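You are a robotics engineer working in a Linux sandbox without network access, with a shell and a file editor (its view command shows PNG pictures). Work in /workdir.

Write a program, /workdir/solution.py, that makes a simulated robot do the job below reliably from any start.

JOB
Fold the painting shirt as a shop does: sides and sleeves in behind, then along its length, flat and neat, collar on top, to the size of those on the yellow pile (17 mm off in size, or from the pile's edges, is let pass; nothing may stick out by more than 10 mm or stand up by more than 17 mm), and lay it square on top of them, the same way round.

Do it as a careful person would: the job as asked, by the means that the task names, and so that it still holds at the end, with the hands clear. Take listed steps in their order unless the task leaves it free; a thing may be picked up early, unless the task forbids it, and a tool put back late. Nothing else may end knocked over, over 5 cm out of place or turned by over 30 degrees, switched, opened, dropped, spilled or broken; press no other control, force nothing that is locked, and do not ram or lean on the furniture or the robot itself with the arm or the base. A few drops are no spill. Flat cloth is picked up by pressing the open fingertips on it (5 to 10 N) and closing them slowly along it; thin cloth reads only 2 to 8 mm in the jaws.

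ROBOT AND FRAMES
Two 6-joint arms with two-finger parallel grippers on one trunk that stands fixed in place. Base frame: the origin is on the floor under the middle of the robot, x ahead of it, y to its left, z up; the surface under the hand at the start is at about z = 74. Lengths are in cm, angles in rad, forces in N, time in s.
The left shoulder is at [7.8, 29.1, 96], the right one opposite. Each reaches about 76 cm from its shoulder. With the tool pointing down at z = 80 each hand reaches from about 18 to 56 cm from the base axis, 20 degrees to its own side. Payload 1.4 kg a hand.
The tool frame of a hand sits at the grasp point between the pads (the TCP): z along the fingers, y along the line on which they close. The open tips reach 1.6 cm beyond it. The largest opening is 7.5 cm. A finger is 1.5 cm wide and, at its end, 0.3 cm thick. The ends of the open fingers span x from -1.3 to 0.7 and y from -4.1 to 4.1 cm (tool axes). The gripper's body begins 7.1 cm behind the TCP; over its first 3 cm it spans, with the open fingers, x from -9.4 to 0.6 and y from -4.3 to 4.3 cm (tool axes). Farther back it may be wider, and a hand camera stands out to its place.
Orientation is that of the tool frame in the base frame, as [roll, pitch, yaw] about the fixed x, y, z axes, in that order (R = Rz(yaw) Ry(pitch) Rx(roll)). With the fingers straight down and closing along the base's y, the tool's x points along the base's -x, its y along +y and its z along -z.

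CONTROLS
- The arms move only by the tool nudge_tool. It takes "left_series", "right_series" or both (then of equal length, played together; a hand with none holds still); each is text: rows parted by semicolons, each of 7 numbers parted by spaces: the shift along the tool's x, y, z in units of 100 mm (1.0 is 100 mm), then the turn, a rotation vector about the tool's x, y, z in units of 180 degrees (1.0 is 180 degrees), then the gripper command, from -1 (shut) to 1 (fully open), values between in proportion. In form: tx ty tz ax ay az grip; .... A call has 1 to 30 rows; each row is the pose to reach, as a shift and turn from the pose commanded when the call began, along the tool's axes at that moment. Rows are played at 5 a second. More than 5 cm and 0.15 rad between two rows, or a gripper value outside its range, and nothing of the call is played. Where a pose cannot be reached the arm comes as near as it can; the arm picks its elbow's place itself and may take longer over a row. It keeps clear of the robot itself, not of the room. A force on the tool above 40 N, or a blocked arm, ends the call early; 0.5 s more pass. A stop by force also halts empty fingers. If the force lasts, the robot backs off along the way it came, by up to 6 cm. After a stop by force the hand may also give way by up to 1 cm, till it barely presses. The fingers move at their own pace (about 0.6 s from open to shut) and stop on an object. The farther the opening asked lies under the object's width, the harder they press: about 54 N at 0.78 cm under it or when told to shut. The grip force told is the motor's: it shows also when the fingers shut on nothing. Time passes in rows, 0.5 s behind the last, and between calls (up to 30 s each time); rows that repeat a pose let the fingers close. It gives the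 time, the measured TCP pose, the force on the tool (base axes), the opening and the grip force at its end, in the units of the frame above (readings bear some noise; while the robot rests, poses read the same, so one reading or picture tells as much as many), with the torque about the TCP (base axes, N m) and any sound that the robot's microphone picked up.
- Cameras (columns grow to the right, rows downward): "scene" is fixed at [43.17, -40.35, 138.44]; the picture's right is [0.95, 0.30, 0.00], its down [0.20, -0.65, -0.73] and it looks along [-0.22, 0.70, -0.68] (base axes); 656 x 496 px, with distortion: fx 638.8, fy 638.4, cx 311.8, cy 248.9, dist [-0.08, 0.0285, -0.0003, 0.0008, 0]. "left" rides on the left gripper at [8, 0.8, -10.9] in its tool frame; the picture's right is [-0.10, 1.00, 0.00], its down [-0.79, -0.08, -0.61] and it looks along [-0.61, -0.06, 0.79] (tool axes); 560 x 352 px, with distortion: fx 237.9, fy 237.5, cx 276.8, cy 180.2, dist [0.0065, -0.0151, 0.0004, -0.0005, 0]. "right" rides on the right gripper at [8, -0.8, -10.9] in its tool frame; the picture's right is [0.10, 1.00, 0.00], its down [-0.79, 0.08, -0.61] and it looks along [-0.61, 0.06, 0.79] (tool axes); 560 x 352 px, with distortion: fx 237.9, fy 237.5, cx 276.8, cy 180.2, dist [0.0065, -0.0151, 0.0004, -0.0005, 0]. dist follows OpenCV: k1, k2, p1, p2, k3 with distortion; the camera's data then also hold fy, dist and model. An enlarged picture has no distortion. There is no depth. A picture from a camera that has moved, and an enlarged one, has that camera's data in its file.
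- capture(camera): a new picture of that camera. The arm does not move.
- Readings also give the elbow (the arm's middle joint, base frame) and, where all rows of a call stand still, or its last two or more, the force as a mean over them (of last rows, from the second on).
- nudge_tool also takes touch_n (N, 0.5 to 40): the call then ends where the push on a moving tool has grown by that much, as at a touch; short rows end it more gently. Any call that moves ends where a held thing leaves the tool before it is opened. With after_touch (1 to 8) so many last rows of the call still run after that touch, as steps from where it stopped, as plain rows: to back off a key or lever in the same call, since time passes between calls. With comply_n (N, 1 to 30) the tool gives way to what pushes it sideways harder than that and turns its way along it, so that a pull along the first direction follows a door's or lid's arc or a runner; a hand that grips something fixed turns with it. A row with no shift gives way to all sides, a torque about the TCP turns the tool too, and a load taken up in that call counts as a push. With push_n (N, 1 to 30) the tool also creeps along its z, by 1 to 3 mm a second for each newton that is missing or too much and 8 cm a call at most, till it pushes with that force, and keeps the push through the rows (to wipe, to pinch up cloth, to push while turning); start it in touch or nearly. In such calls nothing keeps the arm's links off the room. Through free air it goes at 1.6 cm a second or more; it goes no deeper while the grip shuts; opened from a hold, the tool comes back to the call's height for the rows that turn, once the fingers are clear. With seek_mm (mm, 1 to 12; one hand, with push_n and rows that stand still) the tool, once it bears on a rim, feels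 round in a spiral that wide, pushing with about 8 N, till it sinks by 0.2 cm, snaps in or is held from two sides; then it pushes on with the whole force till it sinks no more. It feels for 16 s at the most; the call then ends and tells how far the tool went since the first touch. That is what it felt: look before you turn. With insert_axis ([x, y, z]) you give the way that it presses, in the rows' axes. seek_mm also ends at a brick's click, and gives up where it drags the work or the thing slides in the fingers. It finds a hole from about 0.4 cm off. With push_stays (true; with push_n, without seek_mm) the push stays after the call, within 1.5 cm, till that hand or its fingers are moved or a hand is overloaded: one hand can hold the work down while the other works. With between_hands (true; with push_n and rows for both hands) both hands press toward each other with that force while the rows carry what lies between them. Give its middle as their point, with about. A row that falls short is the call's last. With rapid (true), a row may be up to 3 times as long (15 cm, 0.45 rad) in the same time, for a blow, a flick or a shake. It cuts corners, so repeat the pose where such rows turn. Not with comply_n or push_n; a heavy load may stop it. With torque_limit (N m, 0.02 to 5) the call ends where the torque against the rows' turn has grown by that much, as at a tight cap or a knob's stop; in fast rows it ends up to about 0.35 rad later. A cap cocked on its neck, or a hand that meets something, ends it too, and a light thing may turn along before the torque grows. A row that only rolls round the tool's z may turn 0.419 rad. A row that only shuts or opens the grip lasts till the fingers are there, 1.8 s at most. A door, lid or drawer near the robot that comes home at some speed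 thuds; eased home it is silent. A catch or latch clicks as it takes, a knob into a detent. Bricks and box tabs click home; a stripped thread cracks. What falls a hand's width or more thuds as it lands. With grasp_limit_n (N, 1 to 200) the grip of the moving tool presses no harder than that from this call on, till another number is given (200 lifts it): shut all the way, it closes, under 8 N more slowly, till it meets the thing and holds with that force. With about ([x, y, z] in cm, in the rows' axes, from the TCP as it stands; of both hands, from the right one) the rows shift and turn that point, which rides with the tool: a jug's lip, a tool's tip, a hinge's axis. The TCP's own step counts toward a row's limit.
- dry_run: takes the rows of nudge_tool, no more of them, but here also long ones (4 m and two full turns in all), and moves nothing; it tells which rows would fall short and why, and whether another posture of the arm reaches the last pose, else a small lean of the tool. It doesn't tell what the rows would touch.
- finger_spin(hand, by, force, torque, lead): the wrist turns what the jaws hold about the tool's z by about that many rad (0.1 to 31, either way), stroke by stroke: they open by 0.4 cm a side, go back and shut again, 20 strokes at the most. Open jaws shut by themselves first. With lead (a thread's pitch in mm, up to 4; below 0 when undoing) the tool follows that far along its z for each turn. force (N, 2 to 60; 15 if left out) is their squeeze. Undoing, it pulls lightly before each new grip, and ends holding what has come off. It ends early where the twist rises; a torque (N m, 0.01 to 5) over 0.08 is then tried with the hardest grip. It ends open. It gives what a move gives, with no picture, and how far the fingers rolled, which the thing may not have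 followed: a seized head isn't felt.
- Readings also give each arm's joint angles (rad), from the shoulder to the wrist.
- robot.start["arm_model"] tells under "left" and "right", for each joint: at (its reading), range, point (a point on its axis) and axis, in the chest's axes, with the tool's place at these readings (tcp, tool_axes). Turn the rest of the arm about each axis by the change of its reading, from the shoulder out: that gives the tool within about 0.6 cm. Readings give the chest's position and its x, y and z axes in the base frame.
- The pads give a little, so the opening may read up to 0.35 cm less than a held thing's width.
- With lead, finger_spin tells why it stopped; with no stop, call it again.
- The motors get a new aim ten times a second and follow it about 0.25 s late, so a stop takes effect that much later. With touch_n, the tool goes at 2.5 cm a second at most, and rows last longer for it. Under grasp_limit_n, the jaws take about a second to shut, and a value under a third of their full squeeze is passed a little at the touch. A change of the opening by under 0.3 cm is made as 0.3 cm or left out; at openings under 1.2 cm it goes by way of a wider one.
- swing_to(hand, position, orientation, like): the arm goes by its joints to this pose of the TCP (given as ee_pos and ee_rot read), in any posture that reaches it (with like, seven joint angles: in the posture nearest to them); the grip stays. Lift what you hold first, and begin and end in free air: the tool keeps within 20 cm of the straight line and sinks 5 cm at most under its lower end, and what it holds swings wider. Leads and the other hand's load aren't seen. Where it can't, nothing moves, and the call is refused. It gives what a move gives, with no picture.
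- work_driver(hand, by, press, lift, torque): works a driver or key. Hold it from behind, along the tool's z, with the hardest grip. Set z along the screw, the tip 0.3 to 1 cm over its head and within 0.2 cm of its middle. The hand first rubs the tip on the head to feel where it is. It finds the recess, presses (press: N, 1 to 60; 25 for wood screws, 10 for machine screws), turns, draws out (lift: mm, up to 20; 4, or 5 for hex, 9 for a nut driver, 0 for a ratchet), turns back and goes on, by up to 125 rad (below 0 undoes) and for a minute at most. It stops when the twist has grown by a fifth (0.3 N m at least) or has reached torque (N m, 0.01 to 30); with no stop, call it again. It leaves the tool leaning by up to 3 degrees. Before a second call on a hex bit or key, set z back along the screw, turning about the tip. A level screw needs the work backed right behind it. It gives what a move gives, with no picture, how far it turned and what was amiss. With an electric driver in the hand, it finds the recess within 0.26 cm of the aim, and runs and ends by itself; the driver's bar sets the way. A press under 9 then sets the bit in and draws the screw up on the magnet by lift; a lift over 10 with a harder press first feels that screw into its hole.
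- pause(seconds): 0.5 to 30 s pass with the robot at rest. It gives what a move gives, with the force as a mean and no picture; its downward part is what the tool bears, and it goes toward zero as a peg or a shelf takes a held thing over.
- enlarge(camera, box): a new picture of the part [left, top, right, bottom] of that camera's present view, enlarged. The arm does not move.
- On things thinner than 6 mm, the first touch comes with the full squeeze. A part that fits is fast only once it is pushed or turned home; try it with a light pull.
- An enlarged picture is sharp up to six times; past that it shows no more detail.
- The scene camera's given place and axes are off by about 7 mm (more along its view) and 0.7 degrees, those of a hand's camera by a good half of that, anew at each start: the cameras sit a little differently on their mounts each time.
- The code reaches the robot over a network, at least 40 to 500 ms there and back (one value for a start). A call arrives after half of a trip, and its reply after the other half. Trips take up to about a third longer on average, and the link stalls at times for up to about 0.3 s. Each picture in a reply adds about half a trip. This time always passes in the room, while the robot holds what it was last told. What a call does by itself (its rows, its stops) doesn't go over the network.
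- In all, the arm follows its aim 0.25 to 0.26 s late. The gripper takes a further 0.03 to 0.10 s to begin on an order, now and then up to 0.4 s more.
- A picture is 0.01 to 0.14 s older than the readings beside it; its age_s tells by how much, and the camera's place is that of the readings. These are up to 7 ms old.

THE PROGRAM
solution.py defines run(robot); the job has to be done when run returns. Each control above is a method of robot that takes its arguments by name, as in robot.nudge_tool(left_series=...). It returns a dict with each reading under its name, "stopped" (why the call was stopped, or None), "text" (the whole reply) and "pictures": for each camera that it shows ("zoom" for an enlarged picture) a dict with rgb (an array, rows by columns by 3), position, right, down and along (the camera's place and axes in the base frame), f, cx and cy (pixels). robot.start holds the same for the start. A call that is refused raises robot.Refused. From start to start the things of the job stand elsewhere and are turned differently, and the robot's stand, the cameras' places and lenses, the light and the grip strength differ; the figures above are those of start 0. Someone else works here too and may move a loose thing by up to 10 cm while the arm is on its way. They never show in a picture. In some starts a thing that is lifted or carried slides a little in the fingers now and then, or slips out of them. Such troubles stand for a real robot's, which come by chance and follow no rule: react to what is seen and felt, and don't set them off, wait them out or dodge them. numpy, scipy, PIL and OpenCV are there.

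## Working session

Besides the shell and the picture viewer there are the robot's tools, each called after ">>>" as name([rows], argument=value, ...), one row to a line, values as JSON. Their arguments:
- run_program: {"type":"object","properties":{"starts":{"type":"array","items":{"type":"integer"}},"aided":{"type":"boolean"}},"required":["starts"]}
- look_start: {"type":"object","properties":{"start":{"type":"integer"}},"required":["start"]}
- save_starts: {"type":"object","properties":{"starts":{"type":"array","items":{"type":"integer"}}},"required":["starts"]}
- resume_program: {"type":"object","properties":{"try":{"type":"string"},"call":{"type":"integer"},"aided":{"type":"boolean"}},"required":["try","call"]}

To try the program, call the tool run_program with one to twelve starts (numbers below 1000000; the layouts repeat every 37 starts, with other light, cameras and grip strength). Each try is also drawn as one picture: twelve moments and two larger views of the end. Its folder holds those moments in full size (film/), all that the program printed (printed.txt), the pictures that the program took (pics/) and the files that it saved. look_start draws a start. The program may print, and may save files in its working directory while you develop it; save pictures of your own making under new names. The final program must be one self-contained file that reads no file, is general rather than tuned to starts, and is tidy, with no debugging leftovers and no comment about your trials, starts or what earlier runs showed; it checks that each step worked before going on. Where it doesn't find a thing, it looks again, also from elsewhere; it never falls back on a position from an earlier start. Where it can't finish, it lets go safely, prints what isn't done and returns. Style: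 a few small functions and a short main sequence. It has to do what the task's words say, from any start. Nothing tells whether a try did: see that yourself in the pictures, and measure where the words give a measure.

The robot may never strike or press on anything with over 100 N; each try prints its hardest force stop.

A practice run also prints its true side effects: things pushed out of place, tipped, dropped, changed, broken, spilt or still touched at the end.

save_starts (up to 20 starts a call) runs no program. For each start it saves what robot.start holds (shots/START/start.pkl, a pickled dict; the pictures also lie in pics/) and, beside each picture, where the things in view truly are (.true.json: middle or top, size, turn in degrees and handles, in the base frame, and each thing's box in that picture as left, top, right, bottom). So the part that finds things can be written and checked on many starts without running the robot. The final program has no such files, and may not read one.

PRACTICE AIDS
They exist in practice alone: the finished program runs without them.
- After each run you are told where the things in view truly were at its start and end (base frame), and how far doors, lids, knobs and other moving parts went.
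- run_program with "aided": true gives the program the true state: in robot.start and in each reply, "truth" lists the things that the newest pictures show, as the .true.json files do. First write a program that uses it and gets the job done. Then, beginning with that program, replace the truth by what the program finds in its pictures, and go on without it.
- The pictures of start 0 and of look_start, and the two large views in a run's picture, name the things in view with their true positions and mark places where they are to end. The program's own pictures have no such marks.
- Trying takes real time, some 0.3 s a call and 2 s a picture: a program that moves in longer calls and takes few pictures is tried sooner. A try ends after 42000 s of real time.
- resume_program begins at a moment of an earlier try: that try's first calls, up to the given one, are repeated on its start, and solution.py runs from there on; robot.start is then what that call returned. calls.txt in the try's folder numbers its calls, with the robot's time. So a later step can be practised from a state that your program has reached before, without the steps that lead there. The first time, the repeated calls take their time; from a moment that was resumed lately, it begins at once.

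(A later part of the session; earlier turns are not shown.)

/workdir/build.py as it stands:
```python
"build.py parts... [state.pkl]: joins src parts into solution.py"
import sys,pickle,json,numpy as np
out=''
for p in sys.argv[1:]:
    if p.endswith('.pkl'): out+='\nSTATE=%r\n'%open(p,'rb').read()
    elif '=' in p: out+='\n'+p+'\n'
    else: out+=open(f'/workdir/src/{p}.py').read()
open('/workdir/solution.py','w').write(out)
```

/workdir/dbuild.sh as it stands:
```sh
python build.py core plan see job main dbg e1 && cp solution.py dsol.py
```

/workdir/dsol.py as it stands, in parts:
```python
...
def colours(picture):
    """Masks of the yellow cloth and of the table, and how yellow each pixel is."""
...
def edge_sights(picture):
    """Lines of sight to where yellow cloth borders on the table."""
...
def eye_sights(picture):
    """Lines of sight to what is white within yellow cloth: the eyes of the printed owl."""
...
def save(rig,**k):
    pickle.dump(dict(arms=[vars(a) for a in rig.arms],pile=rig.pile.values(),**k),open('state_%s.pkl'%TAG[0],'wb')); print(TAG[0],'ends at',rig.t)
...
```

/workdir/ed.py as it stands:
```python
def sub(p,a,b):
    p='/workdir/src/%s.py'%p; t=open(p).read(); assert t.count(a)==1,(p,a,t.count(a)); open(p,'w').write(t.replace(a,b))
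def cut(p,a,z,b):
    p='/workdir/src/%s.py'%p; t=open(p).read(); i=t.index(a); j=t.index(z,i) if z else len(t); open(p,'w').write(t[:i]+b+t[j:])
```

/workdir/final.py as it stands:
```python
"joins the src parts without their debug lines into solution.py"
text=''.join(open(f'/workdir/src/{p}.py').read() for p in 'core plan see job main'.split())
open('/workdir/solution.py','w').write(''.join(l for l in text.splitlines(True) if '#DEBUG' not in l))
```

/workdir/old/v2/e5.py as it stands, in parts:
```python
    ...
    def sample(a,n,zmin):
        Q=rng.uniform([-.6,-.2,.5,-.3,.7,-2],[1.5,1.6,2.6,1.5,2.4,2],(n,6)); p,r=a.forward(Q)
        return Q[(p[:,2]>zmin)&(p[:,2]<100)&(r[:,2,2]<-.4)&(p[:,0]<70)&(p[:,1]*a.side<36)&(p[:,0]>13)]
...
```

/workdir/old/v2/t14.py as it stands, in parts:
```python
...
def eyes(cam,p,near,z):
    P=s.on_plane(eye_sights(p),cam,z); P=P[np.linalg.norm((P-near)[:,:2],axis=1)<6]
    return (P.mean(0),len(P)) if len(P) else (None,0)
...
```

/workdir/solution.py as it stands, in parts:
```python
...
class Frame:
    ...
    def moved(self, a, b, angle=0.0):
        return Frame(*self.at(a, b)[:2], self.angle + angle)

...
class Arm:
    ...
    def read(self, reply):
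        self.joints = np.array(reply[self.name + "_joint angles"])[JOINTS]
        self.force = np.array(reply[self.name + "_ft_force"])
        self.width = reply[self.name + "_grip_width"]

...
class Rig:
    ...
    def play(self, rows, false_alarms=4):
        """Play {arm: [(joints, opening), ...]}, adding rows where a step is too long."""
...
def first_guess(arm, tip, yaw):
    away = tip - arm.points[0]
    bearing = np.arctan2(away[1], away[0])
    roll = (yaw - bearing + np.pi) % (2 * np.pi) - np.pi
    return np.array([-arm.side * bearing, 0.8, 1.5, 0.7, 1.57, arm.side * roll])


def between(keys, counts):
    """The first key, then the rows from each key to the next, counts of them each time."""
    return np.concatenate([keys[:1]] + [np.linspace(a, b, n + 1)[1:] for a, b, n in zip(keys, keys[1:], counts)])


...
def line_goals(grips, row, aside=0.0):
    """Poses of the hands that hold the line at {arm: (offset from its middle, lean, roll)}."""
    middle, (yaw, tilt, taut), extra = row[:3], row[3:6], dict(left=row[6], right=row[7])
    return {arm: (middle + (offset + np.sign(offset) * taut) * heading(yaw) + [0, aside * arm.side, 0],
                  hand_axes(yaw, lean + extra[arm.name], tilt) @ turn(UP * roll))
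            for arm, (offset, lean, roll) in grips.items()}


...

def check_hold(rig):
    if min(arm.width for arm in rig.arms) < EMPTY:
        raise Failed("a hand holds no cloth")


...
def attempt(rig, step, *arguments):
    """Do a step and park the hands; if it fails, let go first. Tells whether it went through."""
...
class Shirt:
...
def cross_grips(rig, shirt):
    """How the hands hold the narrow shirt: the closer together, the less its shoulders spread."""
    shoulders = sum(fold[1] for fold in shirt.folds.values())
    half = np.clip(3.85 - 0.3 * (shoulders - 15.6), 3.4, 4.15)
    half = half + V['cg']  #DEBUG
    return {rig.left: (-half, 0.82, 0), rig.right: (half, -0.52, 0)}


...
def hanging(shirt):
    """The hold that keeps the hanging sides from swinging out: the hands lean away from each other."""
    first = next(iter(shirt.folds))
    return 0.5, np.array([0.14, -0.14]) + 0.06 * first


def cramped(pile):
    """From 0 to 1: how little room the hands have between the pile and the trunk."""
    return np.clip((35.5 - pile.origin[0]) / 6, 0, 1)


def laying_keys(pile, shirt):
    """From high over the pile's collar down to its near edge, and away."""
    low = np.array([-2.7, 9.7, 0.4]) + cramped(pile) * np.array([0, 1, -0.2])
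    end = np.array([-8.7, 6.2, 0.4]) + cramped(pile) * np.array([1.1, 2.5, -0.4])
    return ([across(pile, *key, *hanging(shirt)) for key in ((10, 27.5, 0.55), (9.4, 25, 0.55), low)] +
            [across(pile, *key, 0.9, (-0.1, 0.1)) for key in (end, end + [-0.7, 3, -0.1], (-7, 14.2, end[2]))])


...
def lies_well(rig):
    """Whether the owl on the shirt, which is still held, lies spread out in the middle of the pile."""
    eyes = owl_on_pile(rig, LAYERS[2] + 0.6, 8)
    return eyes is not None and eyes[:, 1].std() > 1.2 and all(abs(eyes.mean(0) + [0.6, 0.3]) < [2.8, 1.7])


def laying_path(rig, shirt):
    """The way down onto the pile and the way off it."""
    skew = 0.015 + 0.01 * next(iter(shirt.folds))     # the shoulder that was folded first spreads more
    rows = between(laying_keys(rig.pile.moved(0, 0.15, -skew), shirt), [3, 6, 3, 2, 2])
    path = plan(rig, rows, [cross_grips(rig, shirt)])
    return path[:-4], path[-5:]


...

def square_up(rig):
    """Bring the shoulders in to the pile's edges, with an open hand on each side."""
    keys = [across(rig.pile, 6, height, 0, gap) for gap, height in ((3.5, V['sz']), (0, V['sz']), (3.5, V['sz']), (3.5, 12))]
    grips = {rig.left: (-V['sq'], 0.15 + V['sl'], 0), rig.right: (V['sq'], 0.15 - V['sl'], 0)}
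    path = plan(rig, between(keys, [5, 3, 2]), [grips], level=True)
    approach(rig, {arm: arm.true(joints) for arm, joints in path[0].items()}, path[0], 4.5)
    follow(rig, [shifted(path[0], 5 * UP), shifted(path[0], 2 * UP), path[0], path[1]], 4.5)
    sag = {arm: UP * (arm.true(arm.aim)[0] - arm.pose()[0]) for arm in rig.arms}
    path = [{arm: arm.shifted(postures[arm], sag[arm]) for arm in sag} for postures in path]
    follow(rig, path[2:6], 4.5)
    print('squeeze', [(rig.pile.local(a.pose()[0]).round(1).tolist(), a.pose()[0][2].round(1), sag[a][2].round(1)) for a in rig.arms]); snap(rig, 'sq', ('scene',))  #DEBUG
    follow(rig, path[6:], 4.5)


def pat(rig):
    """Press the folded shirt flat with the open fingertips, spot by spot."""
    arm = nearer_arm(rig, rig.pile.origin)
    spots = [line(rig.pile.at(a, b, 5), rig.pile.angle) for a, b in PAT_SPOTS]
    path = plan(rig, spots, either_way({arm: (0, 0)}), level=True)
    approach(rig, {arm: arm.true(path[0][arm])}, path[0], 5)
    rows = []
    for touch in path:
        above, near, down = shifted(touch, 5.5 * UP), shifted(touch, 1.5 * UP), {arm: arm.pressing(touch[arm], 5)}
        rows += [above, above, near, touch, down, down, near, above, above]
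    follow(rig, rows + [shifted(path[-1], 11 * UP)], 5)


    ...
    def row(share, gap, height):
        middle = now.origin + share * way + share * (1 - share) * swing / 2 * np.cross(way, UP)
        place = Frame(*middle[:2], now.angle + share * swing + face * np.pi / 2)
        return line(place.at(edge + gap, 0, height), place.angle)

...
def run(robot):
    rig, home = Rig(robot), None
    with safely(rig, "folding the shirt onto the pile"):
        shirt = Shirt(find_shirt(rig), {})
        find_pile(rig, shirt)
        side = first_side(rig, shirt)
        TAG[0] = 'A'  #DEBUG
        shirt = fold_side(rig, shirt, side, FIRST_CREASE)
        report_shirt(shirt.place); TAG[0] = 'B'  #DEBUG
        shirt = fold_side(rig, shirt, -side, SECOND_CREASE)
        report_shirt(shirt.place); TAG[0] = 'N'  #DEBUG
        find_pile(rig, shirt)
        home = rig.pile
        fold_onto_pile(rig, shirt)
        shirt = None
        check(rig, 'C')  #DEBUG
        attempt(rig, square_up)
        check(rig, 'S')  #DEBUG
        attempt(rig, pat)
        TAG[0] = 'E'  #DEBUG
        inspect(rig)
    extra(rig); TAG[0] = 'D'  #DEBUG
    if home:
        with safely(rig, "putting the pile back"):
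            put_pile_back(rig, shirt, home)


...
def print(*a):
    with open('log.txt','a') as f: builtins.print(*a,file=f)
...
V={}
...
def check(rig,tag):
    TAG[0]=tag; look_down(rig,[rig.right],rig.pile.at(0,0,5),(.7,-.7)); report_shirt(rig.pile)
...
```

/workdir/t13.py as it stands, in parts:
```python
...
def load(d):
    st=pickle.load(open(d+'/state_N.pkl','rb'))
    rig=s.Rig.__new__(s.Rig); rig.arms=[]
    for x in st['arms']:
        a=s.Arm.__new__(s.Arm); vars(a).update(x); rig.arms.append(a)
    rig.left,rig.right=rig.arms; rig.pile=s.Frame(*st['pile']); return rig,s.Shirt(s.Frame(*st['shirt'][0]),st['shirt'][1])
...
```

View /workdir/pics/T.png

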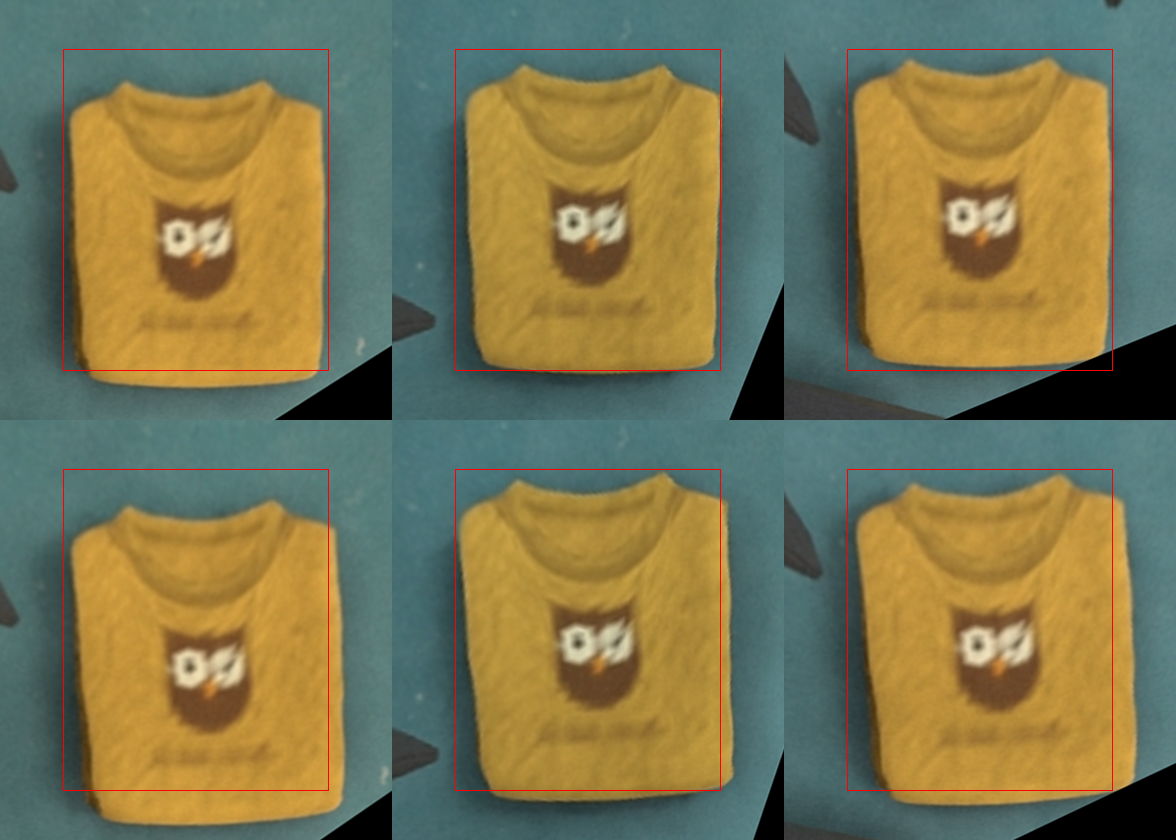

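```bash
cd /workdir; mkdir -p old/v10; cp src/*.py old/v10/; python - <<'P'
from ed import *
sub('job',"    half = half + V['cg']  #DEBUG\n","")
cut('job','def square_up(rig):','def pat(rig):','')
sub('main',"        attempt(rig, square_up)\n        check(rig, 'S')  #DEBUG\n","")
sub('job',"3.4, 4.15)","3.4, 4.1) - 0.25 * cramped(rig.pile)")
sub('job',"np.array([0.14, -0.14]) + 0.06 * first","np.array([0.15, -0.15]) + 0.07 * first")
sub('job',"""    rows = between(laying_keys(rig.pile.moved(0, 0.15, -skew), shirt), [3, 6, 3, 2, 2])
""","""    offset = np.array([0.7, 0.15]) + cramped(rig.pile) * np.array([-0.7, 0.35])
    rows = between(laying_keys(rig.pile.moved(*offset, -skew), shirt), [3, 6, 3, 2, 2])
""")
sub('job',"abs(eyes.mean(0) + [0.6, 0.3]) < [2.8, 1.7]","abs(eyes.mean(0) + [0, 0.3]) < [2.8, 1.7]")
cut('e1','BASE=','def check',"BASE={}\nVAR={}\n")
P
bash dbuild.sh; python final.py; grep -n -E "V\[|M\[|TAG|DEBUG" solution.py; awk 'length>120{print FILENAME": "FNR": "$0}' solution.py; python -m pyflakes solution.py 2>&1 | head; wc solution.py
```

```text
solution.py: 52:              (-7.5, 5.3), (-2.5, 5.5), (2.5, 5.5), (7, 5.5), (6, 0), (1, 0), (7, -5.5), (2.5, -5.5), (-2.5, -5.5), (-7.5, -5.3))
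solution.py: 274:                 return self.play({arm: [(row[:6], row[6]) for row in full[arm][done:]] for arm in rows}, false_alarms - 1)
solution.py: 502:     postures = {arm: first_guess(arm, tip, row[3] + grips[arm][2]) for arm, (tip, _) in line_goals(grips, row, 16).items()}
solution.py: 522:     return [{arm: (*grips[arm], roll) for arm, roll in zip(grips, rolls)} for rolls in product((0, np.pi), repeat=len(grips))]
solution.py: 553:         steps += [{arm: last[arm] + (postures[arm] - last[arm]) * (i + 1) / count for arm in last} for i in range(count)]
solution.py: 1072:     return min([rig.pile] + [place for place in places if abs(place.origin[1]) < 36 and abs(place.angle - 0.15) < 0.3], key=effort)
python3.13: No module named pyflakes
 1148  6603 51867 solution.py
```

```bash
cd /workdir; python - <<'P'
from ed import *
sub('core',"(7, 5.5), (6, 0), (1, 0), (7, -5.5),","(7, 5.5), (6, 0), (1, 0),\n             (7, -5.5),")
sub('core',"""                return self.play({arm: [(row[:6], row[6]) for row in full[arm][done:]] for arm in rows}, false_alarms - 1)
""","""                rest = {arm: [(row[:6], row[6]) for row in full[arm][done:]] for arm in rows}
                return self.play(rest, false_alarms - 1)
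""")
sub('plan',"""    postures = {arm: first_guess(arm, tip, row[3] + grips[arm][2]) for arm, (tip, _) in line_goals(grips, row, 16).items()}
""","""    postures = {arm: first_guess(arm, tip, row[3] + grips[arm][2])
                for arm, (tip, _) in line_goals(grips, row, 16).items()}
""")
sub('plan',"zip(grips, rolls)} for rolls in","zip(grips, rolls)}\n            for rolls in")
sub('plan',"count for arm in last} for i in range(count)]","count for arm in last}\n                  for i in range(count)]")
sub('job',"""    return min([rig.pile] + [place for place in places if abs(place.origin[1]) < 36 and abs(place.angle - 0.15) < 0.3], key=effort)
""","""    places = [place for place in places if abs(place.origin[1]) < 36 and abs(place.angle - 0.15) < 0.3]
    return min([rig.pile] + places, key=effort)
""")
P
bash dbuild.sh; python final.py; cat > undef.py <<'P'
import ast,builtins,symtable
src=open('/workdir/solution.py').read(); top=symtable.symtable(src,'s','exec'); G={s.get_name() for s in top.get_symbols() if s.is_assigned() or s.is_imported()}; used=set()
def walk(t):
    for s in t.get_symbols():
        if s.is_global() and s.is_referenced(): used.add(s.get_name())
    for c in t.get_children(): walk(c)
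walk(top); print('undefined',used-G-set(dir(builtins)),'unused',G-used)
P
python undef.py; export OMP_NUM_THREADS=1; (python mock.py 24 7 > m0.txt 2>&1 & python mock.py 14 11 > m1.txt 2>&1; wait); cat m0.txt m1.txt | cut -c1-250
```

```text
undefined set() unused {'run'}

 24 0.8/1.2@9 g5 | 0.8/1.4@9 g5 | push to (30.4 -32.4 7) | 0.0/0.0@0 | 0.0/0.7@12 g7 | 0.8/0.8@0 g4 | 0.0/0.4@7 | push to (30.9 -36.4 7) | 0.0/0.0@11 | 
 7 travel via left [-0.52 -0.32  2.11  1.25  0.83  1.4 ] [-0.46  0.3   2.43  0.37  0.61  1.7 ] | 1.4/1.7@6 g2 | 0.9/1.4@9 g5 | 0.0/0.6@12 g7 | 0.7/0.7@0 g4 | 0.0/0.0@11 | 
 14 1.1/1.3@22 g3 | 1.1/1.5@9 g4 | push to (49.6 -23.5 9) | 0.0/0.2@28 | 0.3/0.3@16 g7 | 0.7/0.7@0 g4 | 0.1/0.2@14 | push to (46.2 -45.2 -27) | 0.0/0.3@28 | 
 11 1.5/2.0@21 g2 | 1.0/1.9@9 g4 | push to (49.0 -21.6 9) | 0.3/0.3@0 | 0.1/0.3@15 g7 | 0.7/0.7@0 g4 | 0.1/0.2@11 | push to (50.6 -31.5 9) | 0.0/0.0@0 | 
```

>>> run_program(starts=[1110,1111,1112,1113,1114,1115,1116,1117,1118,1119,1120,1121])

```text
start 1110: the program ran to its end; ended at 270 s after 164 calls; force stops 0; side effects: none; picture: runs/042_start1110/film.png
truly, at the start (base frame, cm): painting shirt middle [44.9, 9.9, 74.2], its own corners (two of the hem, then the upper outer ends) [[18.2, 20.0, 74.2], [26.8, -12.2, 74.2], [62.5, -11.6, 74.3], [49.5, 37.2, 74.3]], the middle of its top edge [64.5, 15.1, 74.2], 100% lying open; folded painting shirt middle [33.3, -36.1, 77.1], turned -114.0 degrees; folded painting shirt middle [34.2, -35.6, 75.0], turned -116.0 degrees
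truly, at the end (base frame, cm): painting shirt middle [33.7, -35.6, 79.3], its own corners (two of the hem, then the upper outer ends) [[42.9, -36.9, 78.6], [41.4, -40.4, 78.3], [39.0, -32.1, 79.5], [35.3, -41.9, 79.1]], the middle of its top edge [43.1, -41.8, 78.3], 27% lying open; folded painting shirt middle [34.0, -36.2, 77.1], turned -116.0 degrees; folded painting shirt middle [34.9, -35.9, 75.0], turned -116.0 degrees
The pile with the shirt on it measures 22.6 by 18.3 cm.

start 1111: the program ran to its end; ended at 260 s after 167 calls; force stops 0; side effects: none; picture: runs/042_start1111/film.png
truly, at the start (base frame, cm): painting shirt middle [42.0, -0.6, 74.2], its own corners (two of the hem, then the upper outer ends) [[19.7, 17.1, 74.2], [18.1, -16.1, 74.2], [52.2, -26.4, 74.3], [54.7, 24.0, 74.3]], the middle of its top edge [62.3, -1.6, 74.2], 100% lying open; folded painting shirt middle [41.3, -46.1, 77.1], turned -103.0 degrees; folded painting shirt middle [42.2, -46.2, 75.0], turned -105.0 degrees
truly, at the end (base frame, cm): painting shirt middle [41.0, -45.8, 79.4], its own corners (two of the hem, then the upper outer ends) [[49.6, -46.6, 78.6], [47.1, -48.1, 79.0], [46.5, -41.1, 79.9], [45.1, -52.4, 79.3]], the middle of its top edge [52.2, -48.9, 78.3], 26% lying open; folded painting shirt middle [41.7, -45.8, 77.1], turned -103.0 degrees; folded painting shirt middle [42.6, -46.1, 75.0], turned -105.0 degrees
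The pile with the shirt on it measures 22.7 by 18.6 cm.

start 1112: the program ran to its end; ended at 279 s after 166 calls; force stops 0; side effects: none; picture: runs/042_start1112/film.png
truly, at the start (base frame, cm): painting shirt middle [46.4, -3.0, 74.2], its own corners (two of the hem, then the upper outer ends) [[21.4, 10.7, 74.2], [25.5, -22.4, 74.2], [60.9, -26.7, 74.3], [54.7, 23.4, 74.3]], the middle of its top edge [66.5, -0.6, 74.2], 100% lying open; folded painting shirt middle [32.7, -49.2, 77.1], turned -85.0 degrees; folded painting shirt middle [33.9, -48.5, 75.0], turned -87.0 degrees
truly, at the end (base frame, cm): painting shirt middle [31.6, -48.4, 79.4], its own corners (two of the hem, then the upper outer ends) [[40.9, -46.5, 79.0], [40.4, -50.5, 78.5], [37.2, -42.2, 80.0], [35.9, -54.1, 79.4]], the middle of its top edge [43.3, -47.7, 78.3], 27% lying open; folded painting shirt middle [32.9, -48.8, 77.1], turned -88.0 degrees; folded painting shirt middle [34.2, -48.2, 75.0], turned -88.0 degrees
The pile with the shirt on it measures 22.9 by 18.3 cm.

start 1113: the program ran to its end; ended at 251 s after 169 calls; force stops 0; side effects: none; picture: runs/042_start1113/film.png
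truly, at the start (base frame, cm): painting shirt middle [43.5, -10.2, 74.2], its own corners (two of the hem, then the upper outer ends) [[19.5, 5.2, 74.2], [21.3, -28.1, 74.2], [56.4, -34.7, 74.3], [53.6, 15.7, 74.3]], the middle of its top edge [63.8, -9.0, 74.2], 100% lying open; folded painting shirt middle [36.2, -46.3, 77.1], turned -106.0 degrees; folded painting shirt middle [37.2, -46.2, 75.0], turned -108.0 degrees
truly, at the end (base frame, cm): painting shirt middle [36.2, -45.8, 79.4], its own corners (two of the hem, then the upper outer ends) [[46.1, -47.1, 78.5], [40.4, -51.6, 78.6], [44.6, -44.1, 79.6], [40.5, -48.4, 78.5]], the middle of its top edge [47.5, -48.9, 78.3], 28% lying open; folded painting shirt middle [37.1, -46.0, 77.1], turned -109.0 degrees; folded painting shirt middle [38.1, -46.1, 75.0], turned -109.0 degrees
The pile with the shirt on it measures 22.9 by 19.7 cm.

start 1114: the program ran to its end; ended at 297 s after 158 calls; force stops 0; side effects: none; picture: runs/042_start1114/film.png
truly, at the start (base frame, cm): painting shirt middle [51.6, 15.1, 74.2], its own corners (two of the hem, then the upper outer ends) [[28.1, 31.3, 74.2], [28.8, -2.0, 74.2], [63.6, -9.9, 74.3], [62.6, 40.6, 74.3]], the middle of its top edge [71.9, 15.5, 74.2], 100% lying open; folded painting shirt middle [38.6, -28.6, 77.1], turned -60.0 degrees; folded painting shirt middle [39.2, -28.1, 75.0], turned -62.0 degrees
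truly, at the end (base frame, cm): painting shirt middle [37.9, -28.7, 79.3], its own corners (two of the hem, then the upper outer ends) [[44.6, -20.4, 78.6], [48.7, -28.0, 78.3], [40.4, -26.1, 78.7], [42.1, -30.5, 79.5]], the middle of its top edge [47.9, -23.7, 78.4], 26% lying open; folded painting shirt middle [38.3, -28.5, 77.1], turned -64.0 degrees; folded painting shirt middle [39.0, -28.2, 75.0], turned -64.0 degrees
The pile with the shirt on it measures 22.7 by 18.7 cm.

start 1115: the program ran to its end; ended at 256 s after 167 calls; force stops 0; side effects: none; picture: runs/042_start1115/film.png
truly, at the start (base frame, cm): painting shirt middle [52.3, -6.6, 74.2], its own corners (two of the hem, then the upper outer ends) [[27.1, 6.8, 74.2], [31.6, -26.2, 74.2], [67.1, -30.1, 74.3], [60.3, 19.9, 74.3]], the middle of its top edge [72.4, -3.9, 74.2], 100% lying open; folded painting shirt middle [40.0, -48.8, 77.1], turned -114.0 degrees; folded painting shirt middle [40.9, -48.4, 75.0], turned -117.0 degrees
truly, at the end (base frame, cm): painting shirt middle [40.6, -48.4, 79.4], its own corners (two of the hem, then the upper outer ends) [[50.9, -49.9, 78.3], [48.4, -53.9, 78.7], [44.8, -46.2, 79.5], [40.1, -54.2, 79.1]], the middle of its top edge [51.0, -52.7, 78.3], 25% lying open; folded painting shirt middle [41.5, -49.1, 77.1], turned -116.0 degrees; folded painting shirt middle [42.4, -48.7, 75.0], turned -116.0 degrees
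The pile with the shirt on it measures 22.7 by 17.9 cm.

start 1116: the program ran to its end; ended at 299 s after 166 calls; force stops 0; side effects: none; picture: runs/042_start1116/film.png
truly, at the start (base frame, cm): painting shirt middle [46.9, 5.5, 74.2], its own corners (two of the hem, then the upper outer ends) [[24.2, 22.7, 74.2], [23.3, -10.5, 74.2], [57.7, -20.0, 74.3], [59.0, 30.4, 74.3]], the middle of its top edge [67.2, 5.0, 74.2], 100% lying open; folded painting shirt middle [44.1, -38.4, 77.1], turned -95.0 degrees; folded painting shirt middle [45.1, -38.5, 75.0], turned -97.0 degrees
truly, at the end (base frame, cm): painting shirt middle [43.9, -37.7, 79.4], its own corners (two of the hem, then the upper outer ends) [[52.8, -37.0, 78.8], [52.6, -40.5, 79.2], [47.2, -33.4, 79.5], [48.2, -42.9, 79.0]], the middle of its top edge [55.0, -38.2, 78.5], 26% lying open; folded painting shirt middle [44.8, -38.3, 77.1], turned -97.0 degrees; folded painting shirt middle [45.8, -38.7, 75.0], turned -97.0 degrees
The pile with the shirt on it measures 22.6 by 18.5 cm.

start 1117: the program ran to its end; ended at 244 s after 131 calls; force stops 0; side effects: none; picture: runs/042_start1117/film.png
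truly, at the start (base frame, cm): painting shirt middle [44.4, 13.0, 74.2], its own corners (two of the hem, then the upper outer ends) [[22.4, 31.1, 74.2], [20.2, -2.1, 74.2], [54.2, -13.0, 74.3], [57.5, 37.4, 74.3]], the middle of its top edge [64.6, 11.6, 74.2], 100% lying open; folded painting shirt middle [32.8, -21.8, 77.1], turned -91.0 degrees; folded painting shirt middle [33.8, -21.6, 75.0], turned -94.0 degrees
truly, at the end (base frame, cm): painting shirt middle [32.2, -21.0, 79.4], its own corners (two of the hem, then the upper outer ends) [[41.0, -17.9, 78.3], [41.9, -23.8, 78.8], [36.1, -17.1, 79.1], [35.6, -26.0, 79.6]], the middle of its top edge [44.3, -21.3, 78.2], 27% lying open; folded painting shirt middle [32.8, -21.8, 77.1], turned -91.0 degrees; folded painting shirt middle [33.8, -21.6, 75.0], turned -94.0 degrees
The pile with the shirt on it measures 23.2 by 19.0 cm.

start 1118: the program ran to its end; ended at 255 s after 167 calls; force stops 0; side effects: none; picture: runs/042_start1118/film.png
truly, at the start (base frame, cm): painting shirt middle [47.2, 1.3, 74.2], its own corners (two of the hem, then the upper outer ends) [[19.1, 6.1, 74.2], [33.6, -23.8, 74.2], [68.5, -16.4, 74.3], [46.5, 29.0, 74.3]], the middle of its top edge [65.4, 10.1, 74.2], 100% lying open; folded painting shirt middle [34.0, -45.3, 77.1], turned -120.0 degrees; folded painting shirt middle [34.8, -45.0, 75.0], turned -123.0 degrees
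truly, at the end (base frame, cm): painting shirt middle [34.9, -45.0, 79.3], its own corners (two of the hem, then the upper outer ends) [[43.6, -47.9, 78.5], [41.8, -50.5, 78.8], [41.5, -41.2, 79.6], [38.3, -52.7, 79.5]], the middle of its top edge [44.8, -50.6, 78.3], 26% lying open; folded painting shirt middle [35.4, -45.5, 77.1], turned -121.0 degrees; folded painting shirt middle [36.1, -45.5, 75.0], turned -122.0 degrees
The pile with the shirt on it measures 23.0 by 18.2 cm.

start 1119: the program ran to its end; ended at 258 s after 174 calls; force stops 0; side effects: none; picture: runs/042_start1119/film.png
truly, at the start (base frame, cm): painting shirt middle [44.8, 6.5, 74.2], its own corners (two of the hem, then the upper outer ends) [[23.1, 25.0, 74.2], [20.4, -8.2, 74.2], [54.2, -19.5, 74.3], [58.3, 30.8, 74.3]], the middle of its top edge [65.0, 4.9, 74.2], 100% lying open; folded painting shirt middle [33.3, -33.7, 77.1], turned -81.0 degrees; folded painting shirt middle [34.4, -32.6, 75.0], turned -84.0 degrees
truly, at the end (base frame, cm): painting shirt middle [31.8, -33.4, 79.3], its own corners (two of the hem, then the upper outer ends) [[41.3, -29.0, 78.6], [41.9, -34.3, 78.7], [33.7, -28.9, 79.4], [36.0, -39.2, 79.2]], the middle of its top edge [43.0, -32.0, 78.4], 25% lying open; folded painting shirt middle [33.4, -33.3, 77.1], turned -84.0 degrees; folded painting shirt middle [34.6, -32.5, 75.0], turned -85.0 degrees
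The pile with the shirt on it measures 22.7 by 17.5 cm.

start 1120: the program ran to its end; ended at 49 s after 64 calls; force stops 0; side effects: none; picture: runs/042_start1120/film.png
truly, at the start (base frame, cm): painting shirt middle [43.8, 2.6, 74.2], its own corners (two of the hem, then the upper outer ends) [[22.2, 21.2, 74.2], [19.3, -12.0, 74.2], [53.0, -23.6, 74.3], [57.4, 26.7, 74.3]], the middle of its top edge [64.0, 0.8, 74.2], 100% lying open; folded painting shirt middle [37.6, -37.9, 77.1], turned -73.0 degrees; folded painting shirt middle [38.6, -36.8, 75.0], turned -76.0 degrees
truly, at the end (base frame, cm): painting shirt middle [43.8, 2.6, 74.2], its own corners (two of the hem, then the upper outer ends) [[22.2, 21.2, 74.2], [19.3, -12.0, 74.2], [53.0, -23.6, 74.3], [57.4, 26.7, 74.3]], the middle of its top edge [64.0, 0.8, 74.2], 100% lying open; folded painting shirt middle [37.6, -37.9, 77.1], turned -73.0 degrees; folded painting shirt middle [38.6, -36.8, 75.0], turned -76.0 degrees
Not done: folding the shirt onto the pile; the pile was not found.

start 1121: the program ran to its end; ended at 262 s after 165 calls; force stops 0; side effects: none; picture: runs/042_start1121/film.png
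truly, at the start (base frame, cm): painting shirt middle [46.8, 12.1, 74.2], its own corners (two of the hem, then the upper outer ends) [[21.6, 25.5, 74.2], [26.1, -7.5, 74.2], [61.6, -11.4, 74.3], [54.8, 38.6, 74.3]], the middle of its top edge [66.9, 14.8, 74.2], 100% lying open; folded painting shirt middle [49.5, -32.7, 77.1], turned -78.0 degrees; folded painting shirt middle [50.6, -31.5, 75.0], turned -81.0 degrees
truly, at the end (base frame, cm): painting shirt middle [48.4, -32.2, 79.3], its own corners (two of the hem, then the upper outer ends) [[55.5, -26.1, 79.0], [53.9, -32.1, 79.3], [55.6, -28.5, 78.7], [54.1, -34.9, 79.1]], the middle of its top edge [59.5, -30.2, 78.3], 28% lying open; folded painting shirt middle [48.9, -32.1, 77.1], turned -80.0 degrees; folded painting shirt middle [49.8, -31.3, 75.0], turned -82.0 degrees
The pile with the shirt on it measures 23.5 by 20.7 cm.
Not done: folding the shirt onto the pile; the shirt reaches too far over the pile's edges.
```

```bash
cd /workdir; cp solution.py old/final_042.py; export OMP_NUM_THREADS=1; python un.py 042 2>&1 | tail -5; ls runs/042_start1120/pics | grep png | tail -12 | tr '\n' ' '; cat un.py; python - <<'P'
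import glob,cv2,numpy as np
F=[f for f in sorted(glob.glob('runs/042_start1120/pics/*.png')) if 'scene' not in f][-6:]
I=[cv2.resize(cv2.imread(f),(560,352)) for f in F]
cv2.imwrite('pics/T.png',np.vstack([np.hstack(I[:3]),np.hstack(I[3:])]))
P
```

```text
047_right.png 050_right.png 052_scene.png 054_right.png 056_right.png 058_scene.png 060_left.png 062_left.png 064_scene.png 066_right.png 068_right.png 070_scene.png "un.py RUN: the last two hand pictures of each unaided try, rectified and centred on the packet"
import sys,glob,json,cv2,numpy as np,dsol as s
from fin import rect
from scipy import ndimage as ndi
k,h=9,15; A=[];B=[]
for d in sorted(glob.glob(f'/workdir/runs/{sys.argv[1]}_*')):
    fs=sorted(glob.glob(d+'/pics/*_right.png')+glob.glob(d+'/pics/*_left.png'))[-2:]; out=[]
    for f in fs:
        p=json.load(open(f[:-3]+'json')); p['rgb']=cv2.imread(f)[...,::-1].copy(); cam=s.given_pose(p)
        e=s.on_plane(s.eye_sights(p),cam,80.2); F=s.Frame(*np.median(e,0)[:2],0)
        for i in range(3):
            im=rect(cam,p,F,79.3,k,h+3*(i==0)); m=ndi.binary_fill_holes(s.colours(dict(rgb=im[...,::-1]))[0]); l=ndi.label(m)[0]; m=ndi.binary_erosion(l==l[l.shape[0]//2,l.shape[1]//2])
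            (x,y),(w,L),a=cv2.minAreaRect(np.argwhere(m)[:,::-1].astype(np.float32))
            while a>45: a,w,L=a-90,L,w
            while a<-45: a,w,L=a+90,L,w
            if i<2: F=F.moved((l.shape[0]/2-y)/k,(l.shape[1]/2-x)/k,-np.radians(a))
        for g,c in ((0,(0,0,255)),(1.7,(255,255,255))): cv2.rectangle(im,(int((h-1-9.45-g)*k),int((h-11.45-g)*k)),(int((h-1+9.45+g)*k),int((h+11.45+g)*k)),c)
        cv2.putText(im,'%s W%.1f L%.1f a%.0f'%(d.split('start')[-1],w/k,L/k,np.degrees(F.angle)),(2,12),0,.45,(0,0,0),1); out.append(im)
    A.append(out[0]); B.append(out[1])
for X in (A,B): X+=[A[0]*0]*(-len(X)%6)
cv2.imwrite('/workdir/pics/U.png',np.vstack([np.hstack(X[i:i+6]) for i in range(0,len(A),6) for X in ((A,B) if len(sys.argv)>2 else (A,))]))
```

View /workdir/pics/T.png

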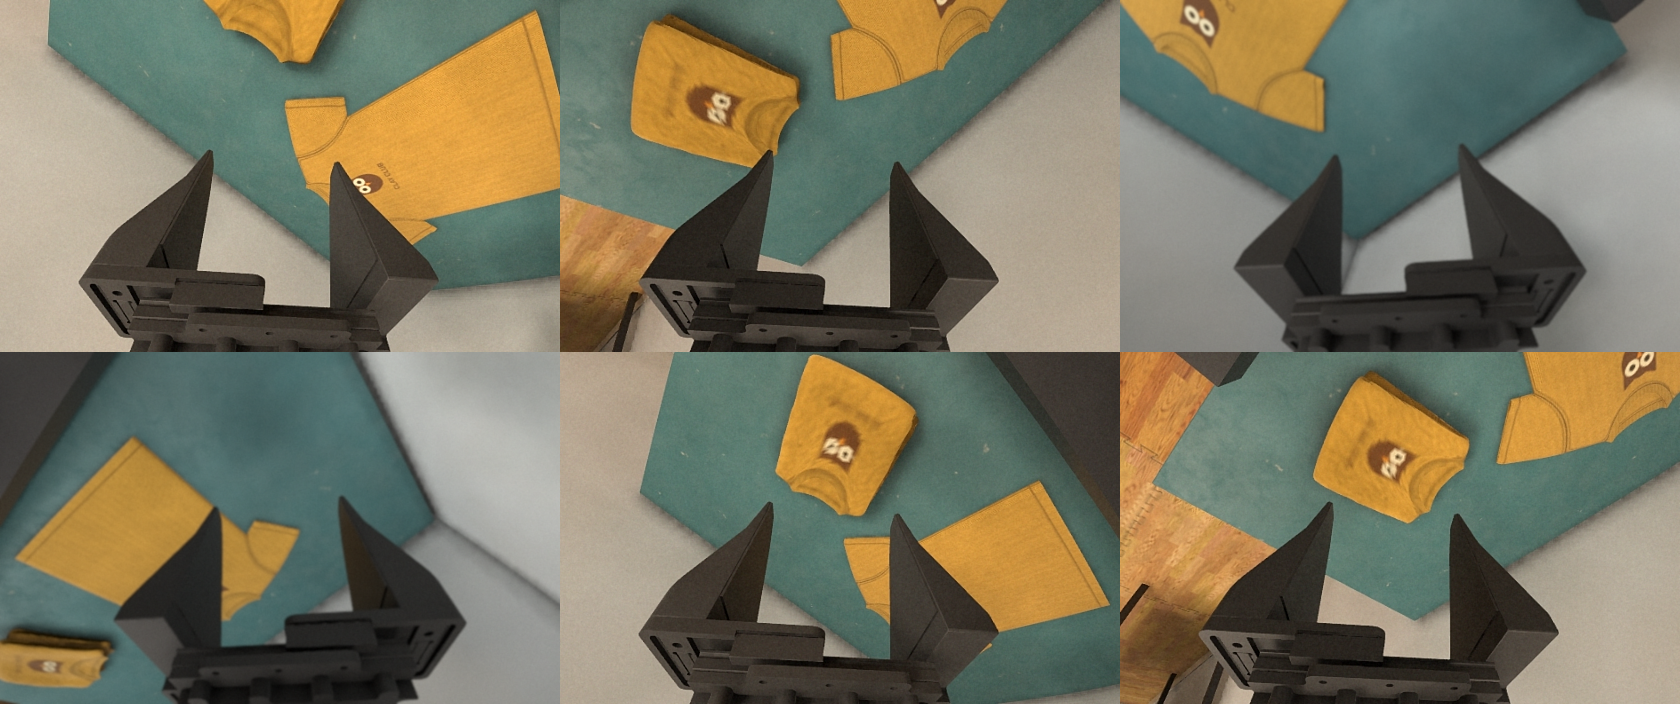

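View /workdir/pics/U.png

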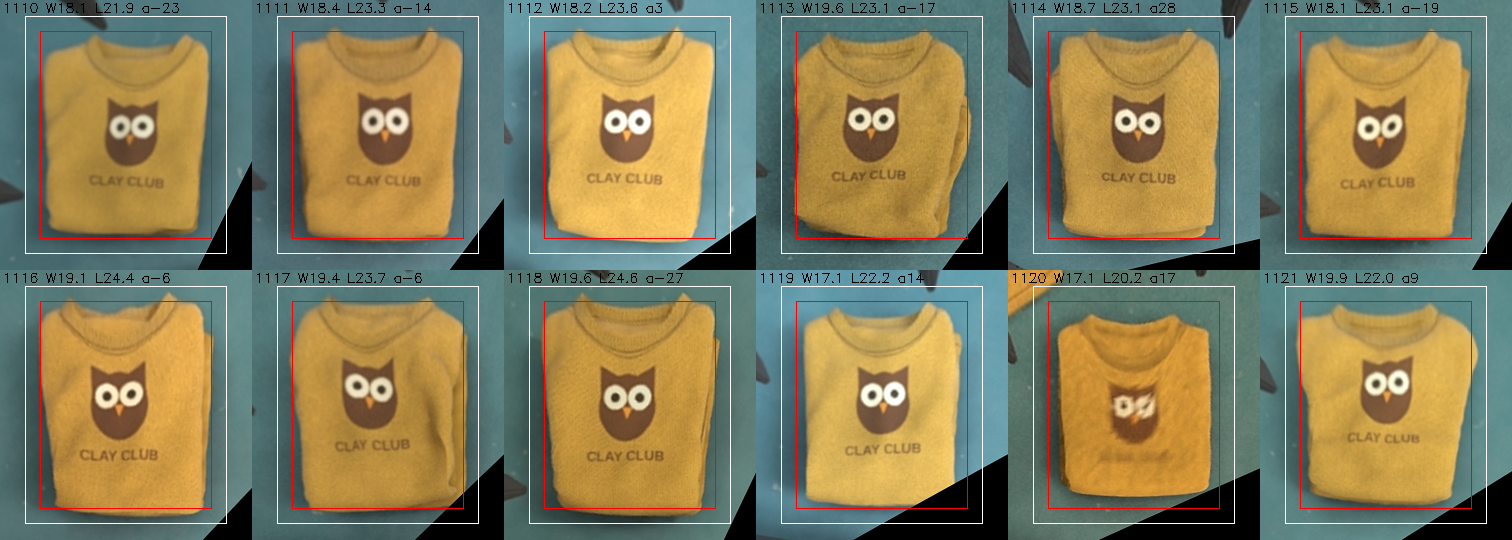

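```bash
cd /workdir; OMP_NUM_THREADS=1 python - <<'P'
import glob,cv2,json,numpy as np,dsol as s
for f in sorted(glob.glob('runs/042_start1120/pics/*_right.png'))[-6:]+sorted(glob.glob('runs/042_start1119/pics/*_right.png'))[10:12]:
    p=json.load(open(f[:-3]+'json')); p['rgb']=cv2.imread(f)[...,::-1].copy(); c,t,_=s.colours(p)
    rgb=p['rgb'].astype(float); ins=s.ndi.binary_erosion(s.ndi.binary_fill_holes(c),iterations=4); ar=cv2.medianBlur(p['rgb'],41); m=ins&(rgb[...,1]>ar[...,1])&(rgb[...,2]>1.6*ar[...,2])
    print(f[-13:],len(s.edge_sights(p)),len(s.eye_sights(p)),'cloth',c.mean().round(2),np.median(rgb[c],0),'table',t.mean().round(2),np.median(rgb[t],0),'cand',m.sum(),m.any() and np.percentile(rgb[m][:,2]/rgb[m][:,0],[10,50,90]).round(2))
P
```

```text
047_right.png 509 170 cloth 0.2 [202. 144.  58.] table 0.21 [ 85. 115. 105.] cand 360 [0.51 0.62 0.66]
050_right.png 286 255 cloth 0.34 [203. 143.  62.] table 0.14 [ 89. 120. 110.] cand 485 [0.53 0.62 0.67]
054_right.png 367 118 cloth 0.23 [222. 158.  65.] table 0.21 [ 93. 125. 114.] cand 154 [0.49 0.7  0.76]
056_right.png 218 216 cloth 0.23 [187. 133.  52.] table 0.14 [ 81. 109. 100.] cand 510 [0.53 0.61 0.66]
066_right.png 517 187 cloth 0.21 [200. 142.  56.] table 0.22 [ 84. 113. 103.] cand 388 [0.51 0.62 0.66]
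068_right.png 301 388 cloth 0.33 [199. 140.  60.] table 0.14 [ 87. 118. 107.] cand 616 [0.55 0.64 0.68]
047_right.png 792 424 cloth 0.17 [218. 181.  94.] table 0.37 [ 94. 146. 161.] cand 425 [0.75 0.85 0.89]
050_right.png 743 560 cloth 0.28 [198. 161.  85.] table 0.32 [ 90. 140. 153.] cand 563 [0.76 0.86 0.89]
```

```bash
cd /workdir; OMP_NUM_THREADS=1 python - <<'P'
import glob,cv2,json,numpy as np,dsol as s
I=[]
for f in [f'runs/042_start1120/pics/0{n}_right.png' for n in (47,50,66)]:
    p=json.load(open(f[:-3]+'json')); p['rgb']=cv2.imread(f)[...,::-1].copy(); c,t,_=s.colours(p); im=cv2.imread(f); im2=im.copy(); im2[c]=(0,255,255); im2[t]=(255,0,0); im2[c&t]=(0,0,255)
    for x,y,_ in s.edge_sights(p): cv2.circle(im,(int(x*p['f']+p['cx']),int(y*p['f']+p['cy'])),1,(0,0,255))
    I.append(np.vstack([im,im2]))
cv2.imwrite('pics/T.png',np.hstack(I))
P
tail -22 runs/042_start1120/calls.txt | cut -c1-200 | head -4
```

```text
43 34.9 s swing_to
44 35.0 s capture
45 36.1 s swing_to
46 36.2 s capture
```

View /workdir/pics/T.png

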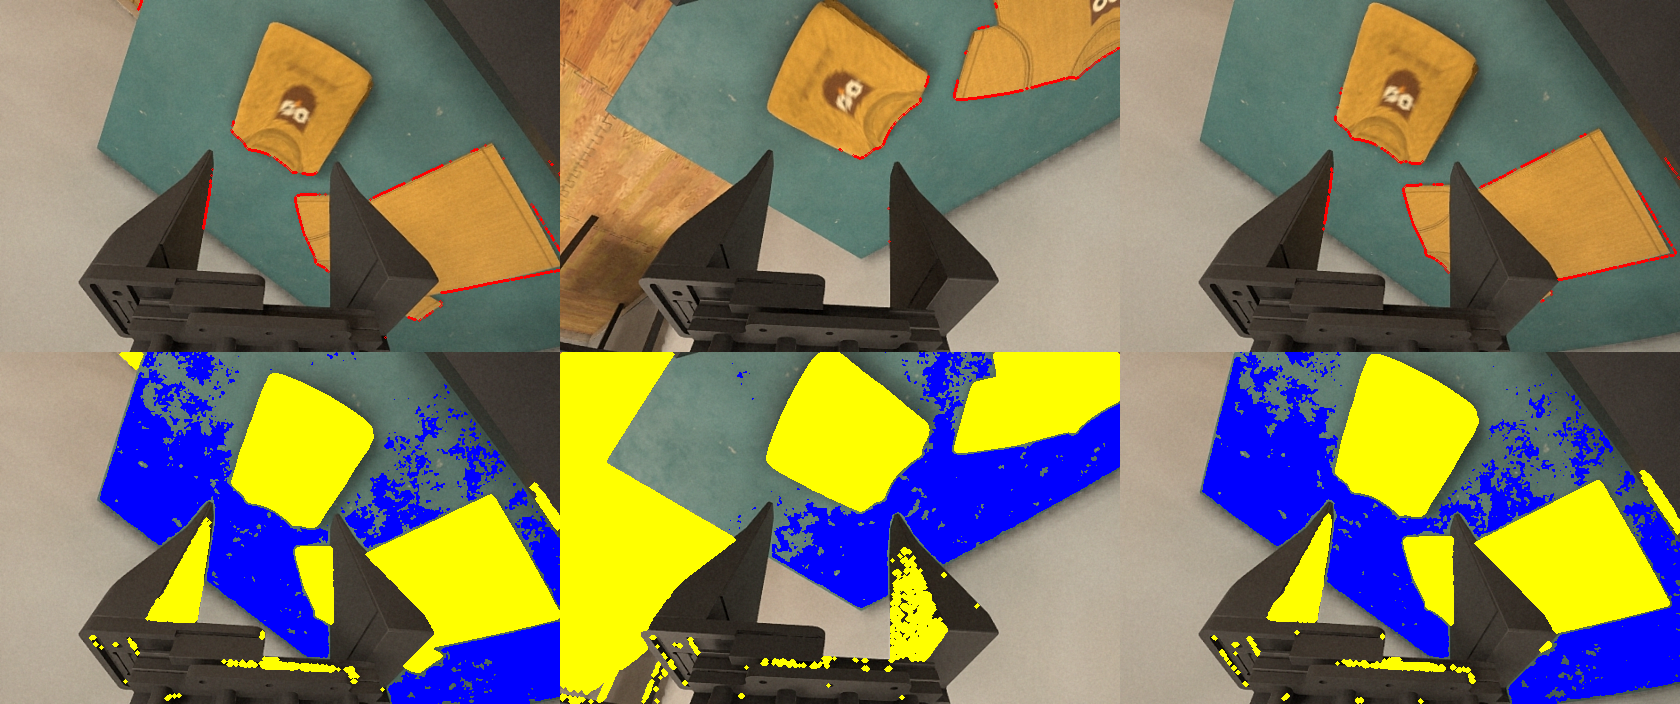

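```bash
cd /workdir; cat > wb.py <<'P'
import glob,cv2,json,numpy as np,pickle,random
random.seed(0); R=[]; seen=set()
for d in sorted(glob.glob('runs/0[2-4]*_start*'))[::-1]:
    n=int(d.split('start')[1])
    if n in seen or len(glob.glob(d+'/pics/*.png'))<20: continue
    seen.add(n)
    for ci,c in enumerate(('left','right','scene')):
        F=sorted(glob.glob(d+f'/pics/*_{c}.png'))
        for j,f in enumerate(F[:1]+random.sample(F[1:],min(5,len(F)-1))):
            im=cv2.GaussianBlur(cv2.imread(f)[...,::-1].astype(np.float32),(0,0),1)[::2,::2]+.5; r,g,b=cv2.split(im); h,w=r.shape
            cl=(r>1.8*b)&(g>1.4*b)&(r>100); t=(r<.9*g)&(g>60); body=im[int(.86*h):int(.97*h),int(.3*w):int(.65*w)].reshape(-1,3)
            ch=lambda x:np.log(np.median(x[:,[0,2]]/x[:,1:2],0)) if len(x)>100 else [np.nan]*2
            R.append([n,ci,j,*ch(im[cl]),*ch(im[t]),*ch(body),np.median(body[:,1]),np.median(im[t][:,1]) if t.any() else np.nan])
np.save('wb.npy',R)
P
OMP_NUM_THREADS=1 python wb.py; python - <<'P'
import numpy as np; np.set_printoptions(precision=3,suppress=True,linewidth=150)
R=np.load('/workdir/wb.npy'); R=R[~np.isnan(R).any(1)]; print(len(set(R[:,0])),len(R))
for name,m in (('hand',R[:,1]<2),('hand first',(R[:,1]<2)&(R[:,2]==0)),('scene',R[:,1]==2)):
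    X=R[m][:,3:]; print(name); print(np.percentile(X,[0,1,50,99,100],axis=0)); print('sd',X.std(0))
    print(' cloth-body',(X[:,:2]-X[:,4:6]).std(0),'table-body',(X[:,2:4]-X[:,4:6]).std(0),'table-cloth',(X[:,2:4]-X[:,:2]).std(0))
print(R[(R[:,0]==1120)&(R[:,1]==1)])
P
```

```text
90 1604
hand
[[  0.112  -0.946  -0.513  -0.099  -0.179  -0.202  22.546  75.735]
 [  0.129  -0.892  -0.466  -0.075  -0.147  -0.113  29.672  89.36 ]
 [  0.238  -0.765  -0.382   0.034  -0.013  -0.005  46.771 112.06 ]
 [  0.313  -0.507  -0.255   0.111   0.081   0.091  77.571 151.009]
 [  0.345  -0.49   -0.145   0.121   0.137   0.101  87.814 183.726]]
sd [ 0.036  0.076  0.043  0.037  0.044  0.043 10.542 13.834]
 cloth-body [0.017 0.07 ] table-body [0.04  0.013] table-cloth [0.033 0.068]
hand first
[[  0.114  -0.916  -0.507  -0.099  -0.174  -0.164  28.366  82.716]
 [  0.14   -0.866  -0.476  -0.056  -0.136  -0.116  29.64   85.963]
 [  0.234  -0.764  -0.387   0.034  -0.01   -0.007  41.    108.319]
 [  0.306  -0.678  -0.301   0.115   0.083   0.087  56.223 137.719]
 [  0.341  -0.667  -0.275   0.12    0.127   0.093  60.411 153.122]]
sd [ 0.036  0.044  0.036  0.037  0.044  0.043  6.211 12.37 ]
 cloth-body [0.01  0.016] table-body [0.013 0.008] table-cloth [0.011 0.016]
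scene
[[  0.153  -0.911  -0.464  -0.101  -0.478  -0.917  39.189  77.191]
 [  0.159  -0.898  -0.453  -0.098  -0.449  -0.907  64.727  79.897]
 [  0.248  -0.728  -0.37    0.024   0.058  -0.161 128.651 110.226]
 [  0.336  -0.56   -0.267   0.101   0.329   0.102 178.823 145.513]
 [  0.365  -0.474  -0.147   0.105   0.332   0.105 189.074 157.339]]
sd [ 0.042  0.07   0.05   0.042  0.293  0.388 23.914 14.851]
 cloth-body [0.294 0.373] table-body [0.284 0.386] table-cloth [0.035 0.048]
[[1120.       1.       0.       0.341   -0.916   -0.275   -0.099    0.127   -0.164   37.581  103.421]
 [1120.       1.       1.       0.34    -0.919   -0.247   -0.099    0.104   -0.139   62.972  107.072]
 [1120.       1.       2.       0.337   -0.888   -0.282   -0.095    0.124   -0.159   55.218  125.731]
 [1120.       1.       3.       0.345   -0.725   -0.25    -0.099    0.12    -0.166   38.471  121.846]
 [1120.       1.       4.       0.344   -0.69    -0.254   -0.098    0.125   -0.167   40.092  124.615]
 [1120.       1.       5.       0.34    -0.916   -0.27    -0.099    0.137   -0.202   36.026  112.386]]
```

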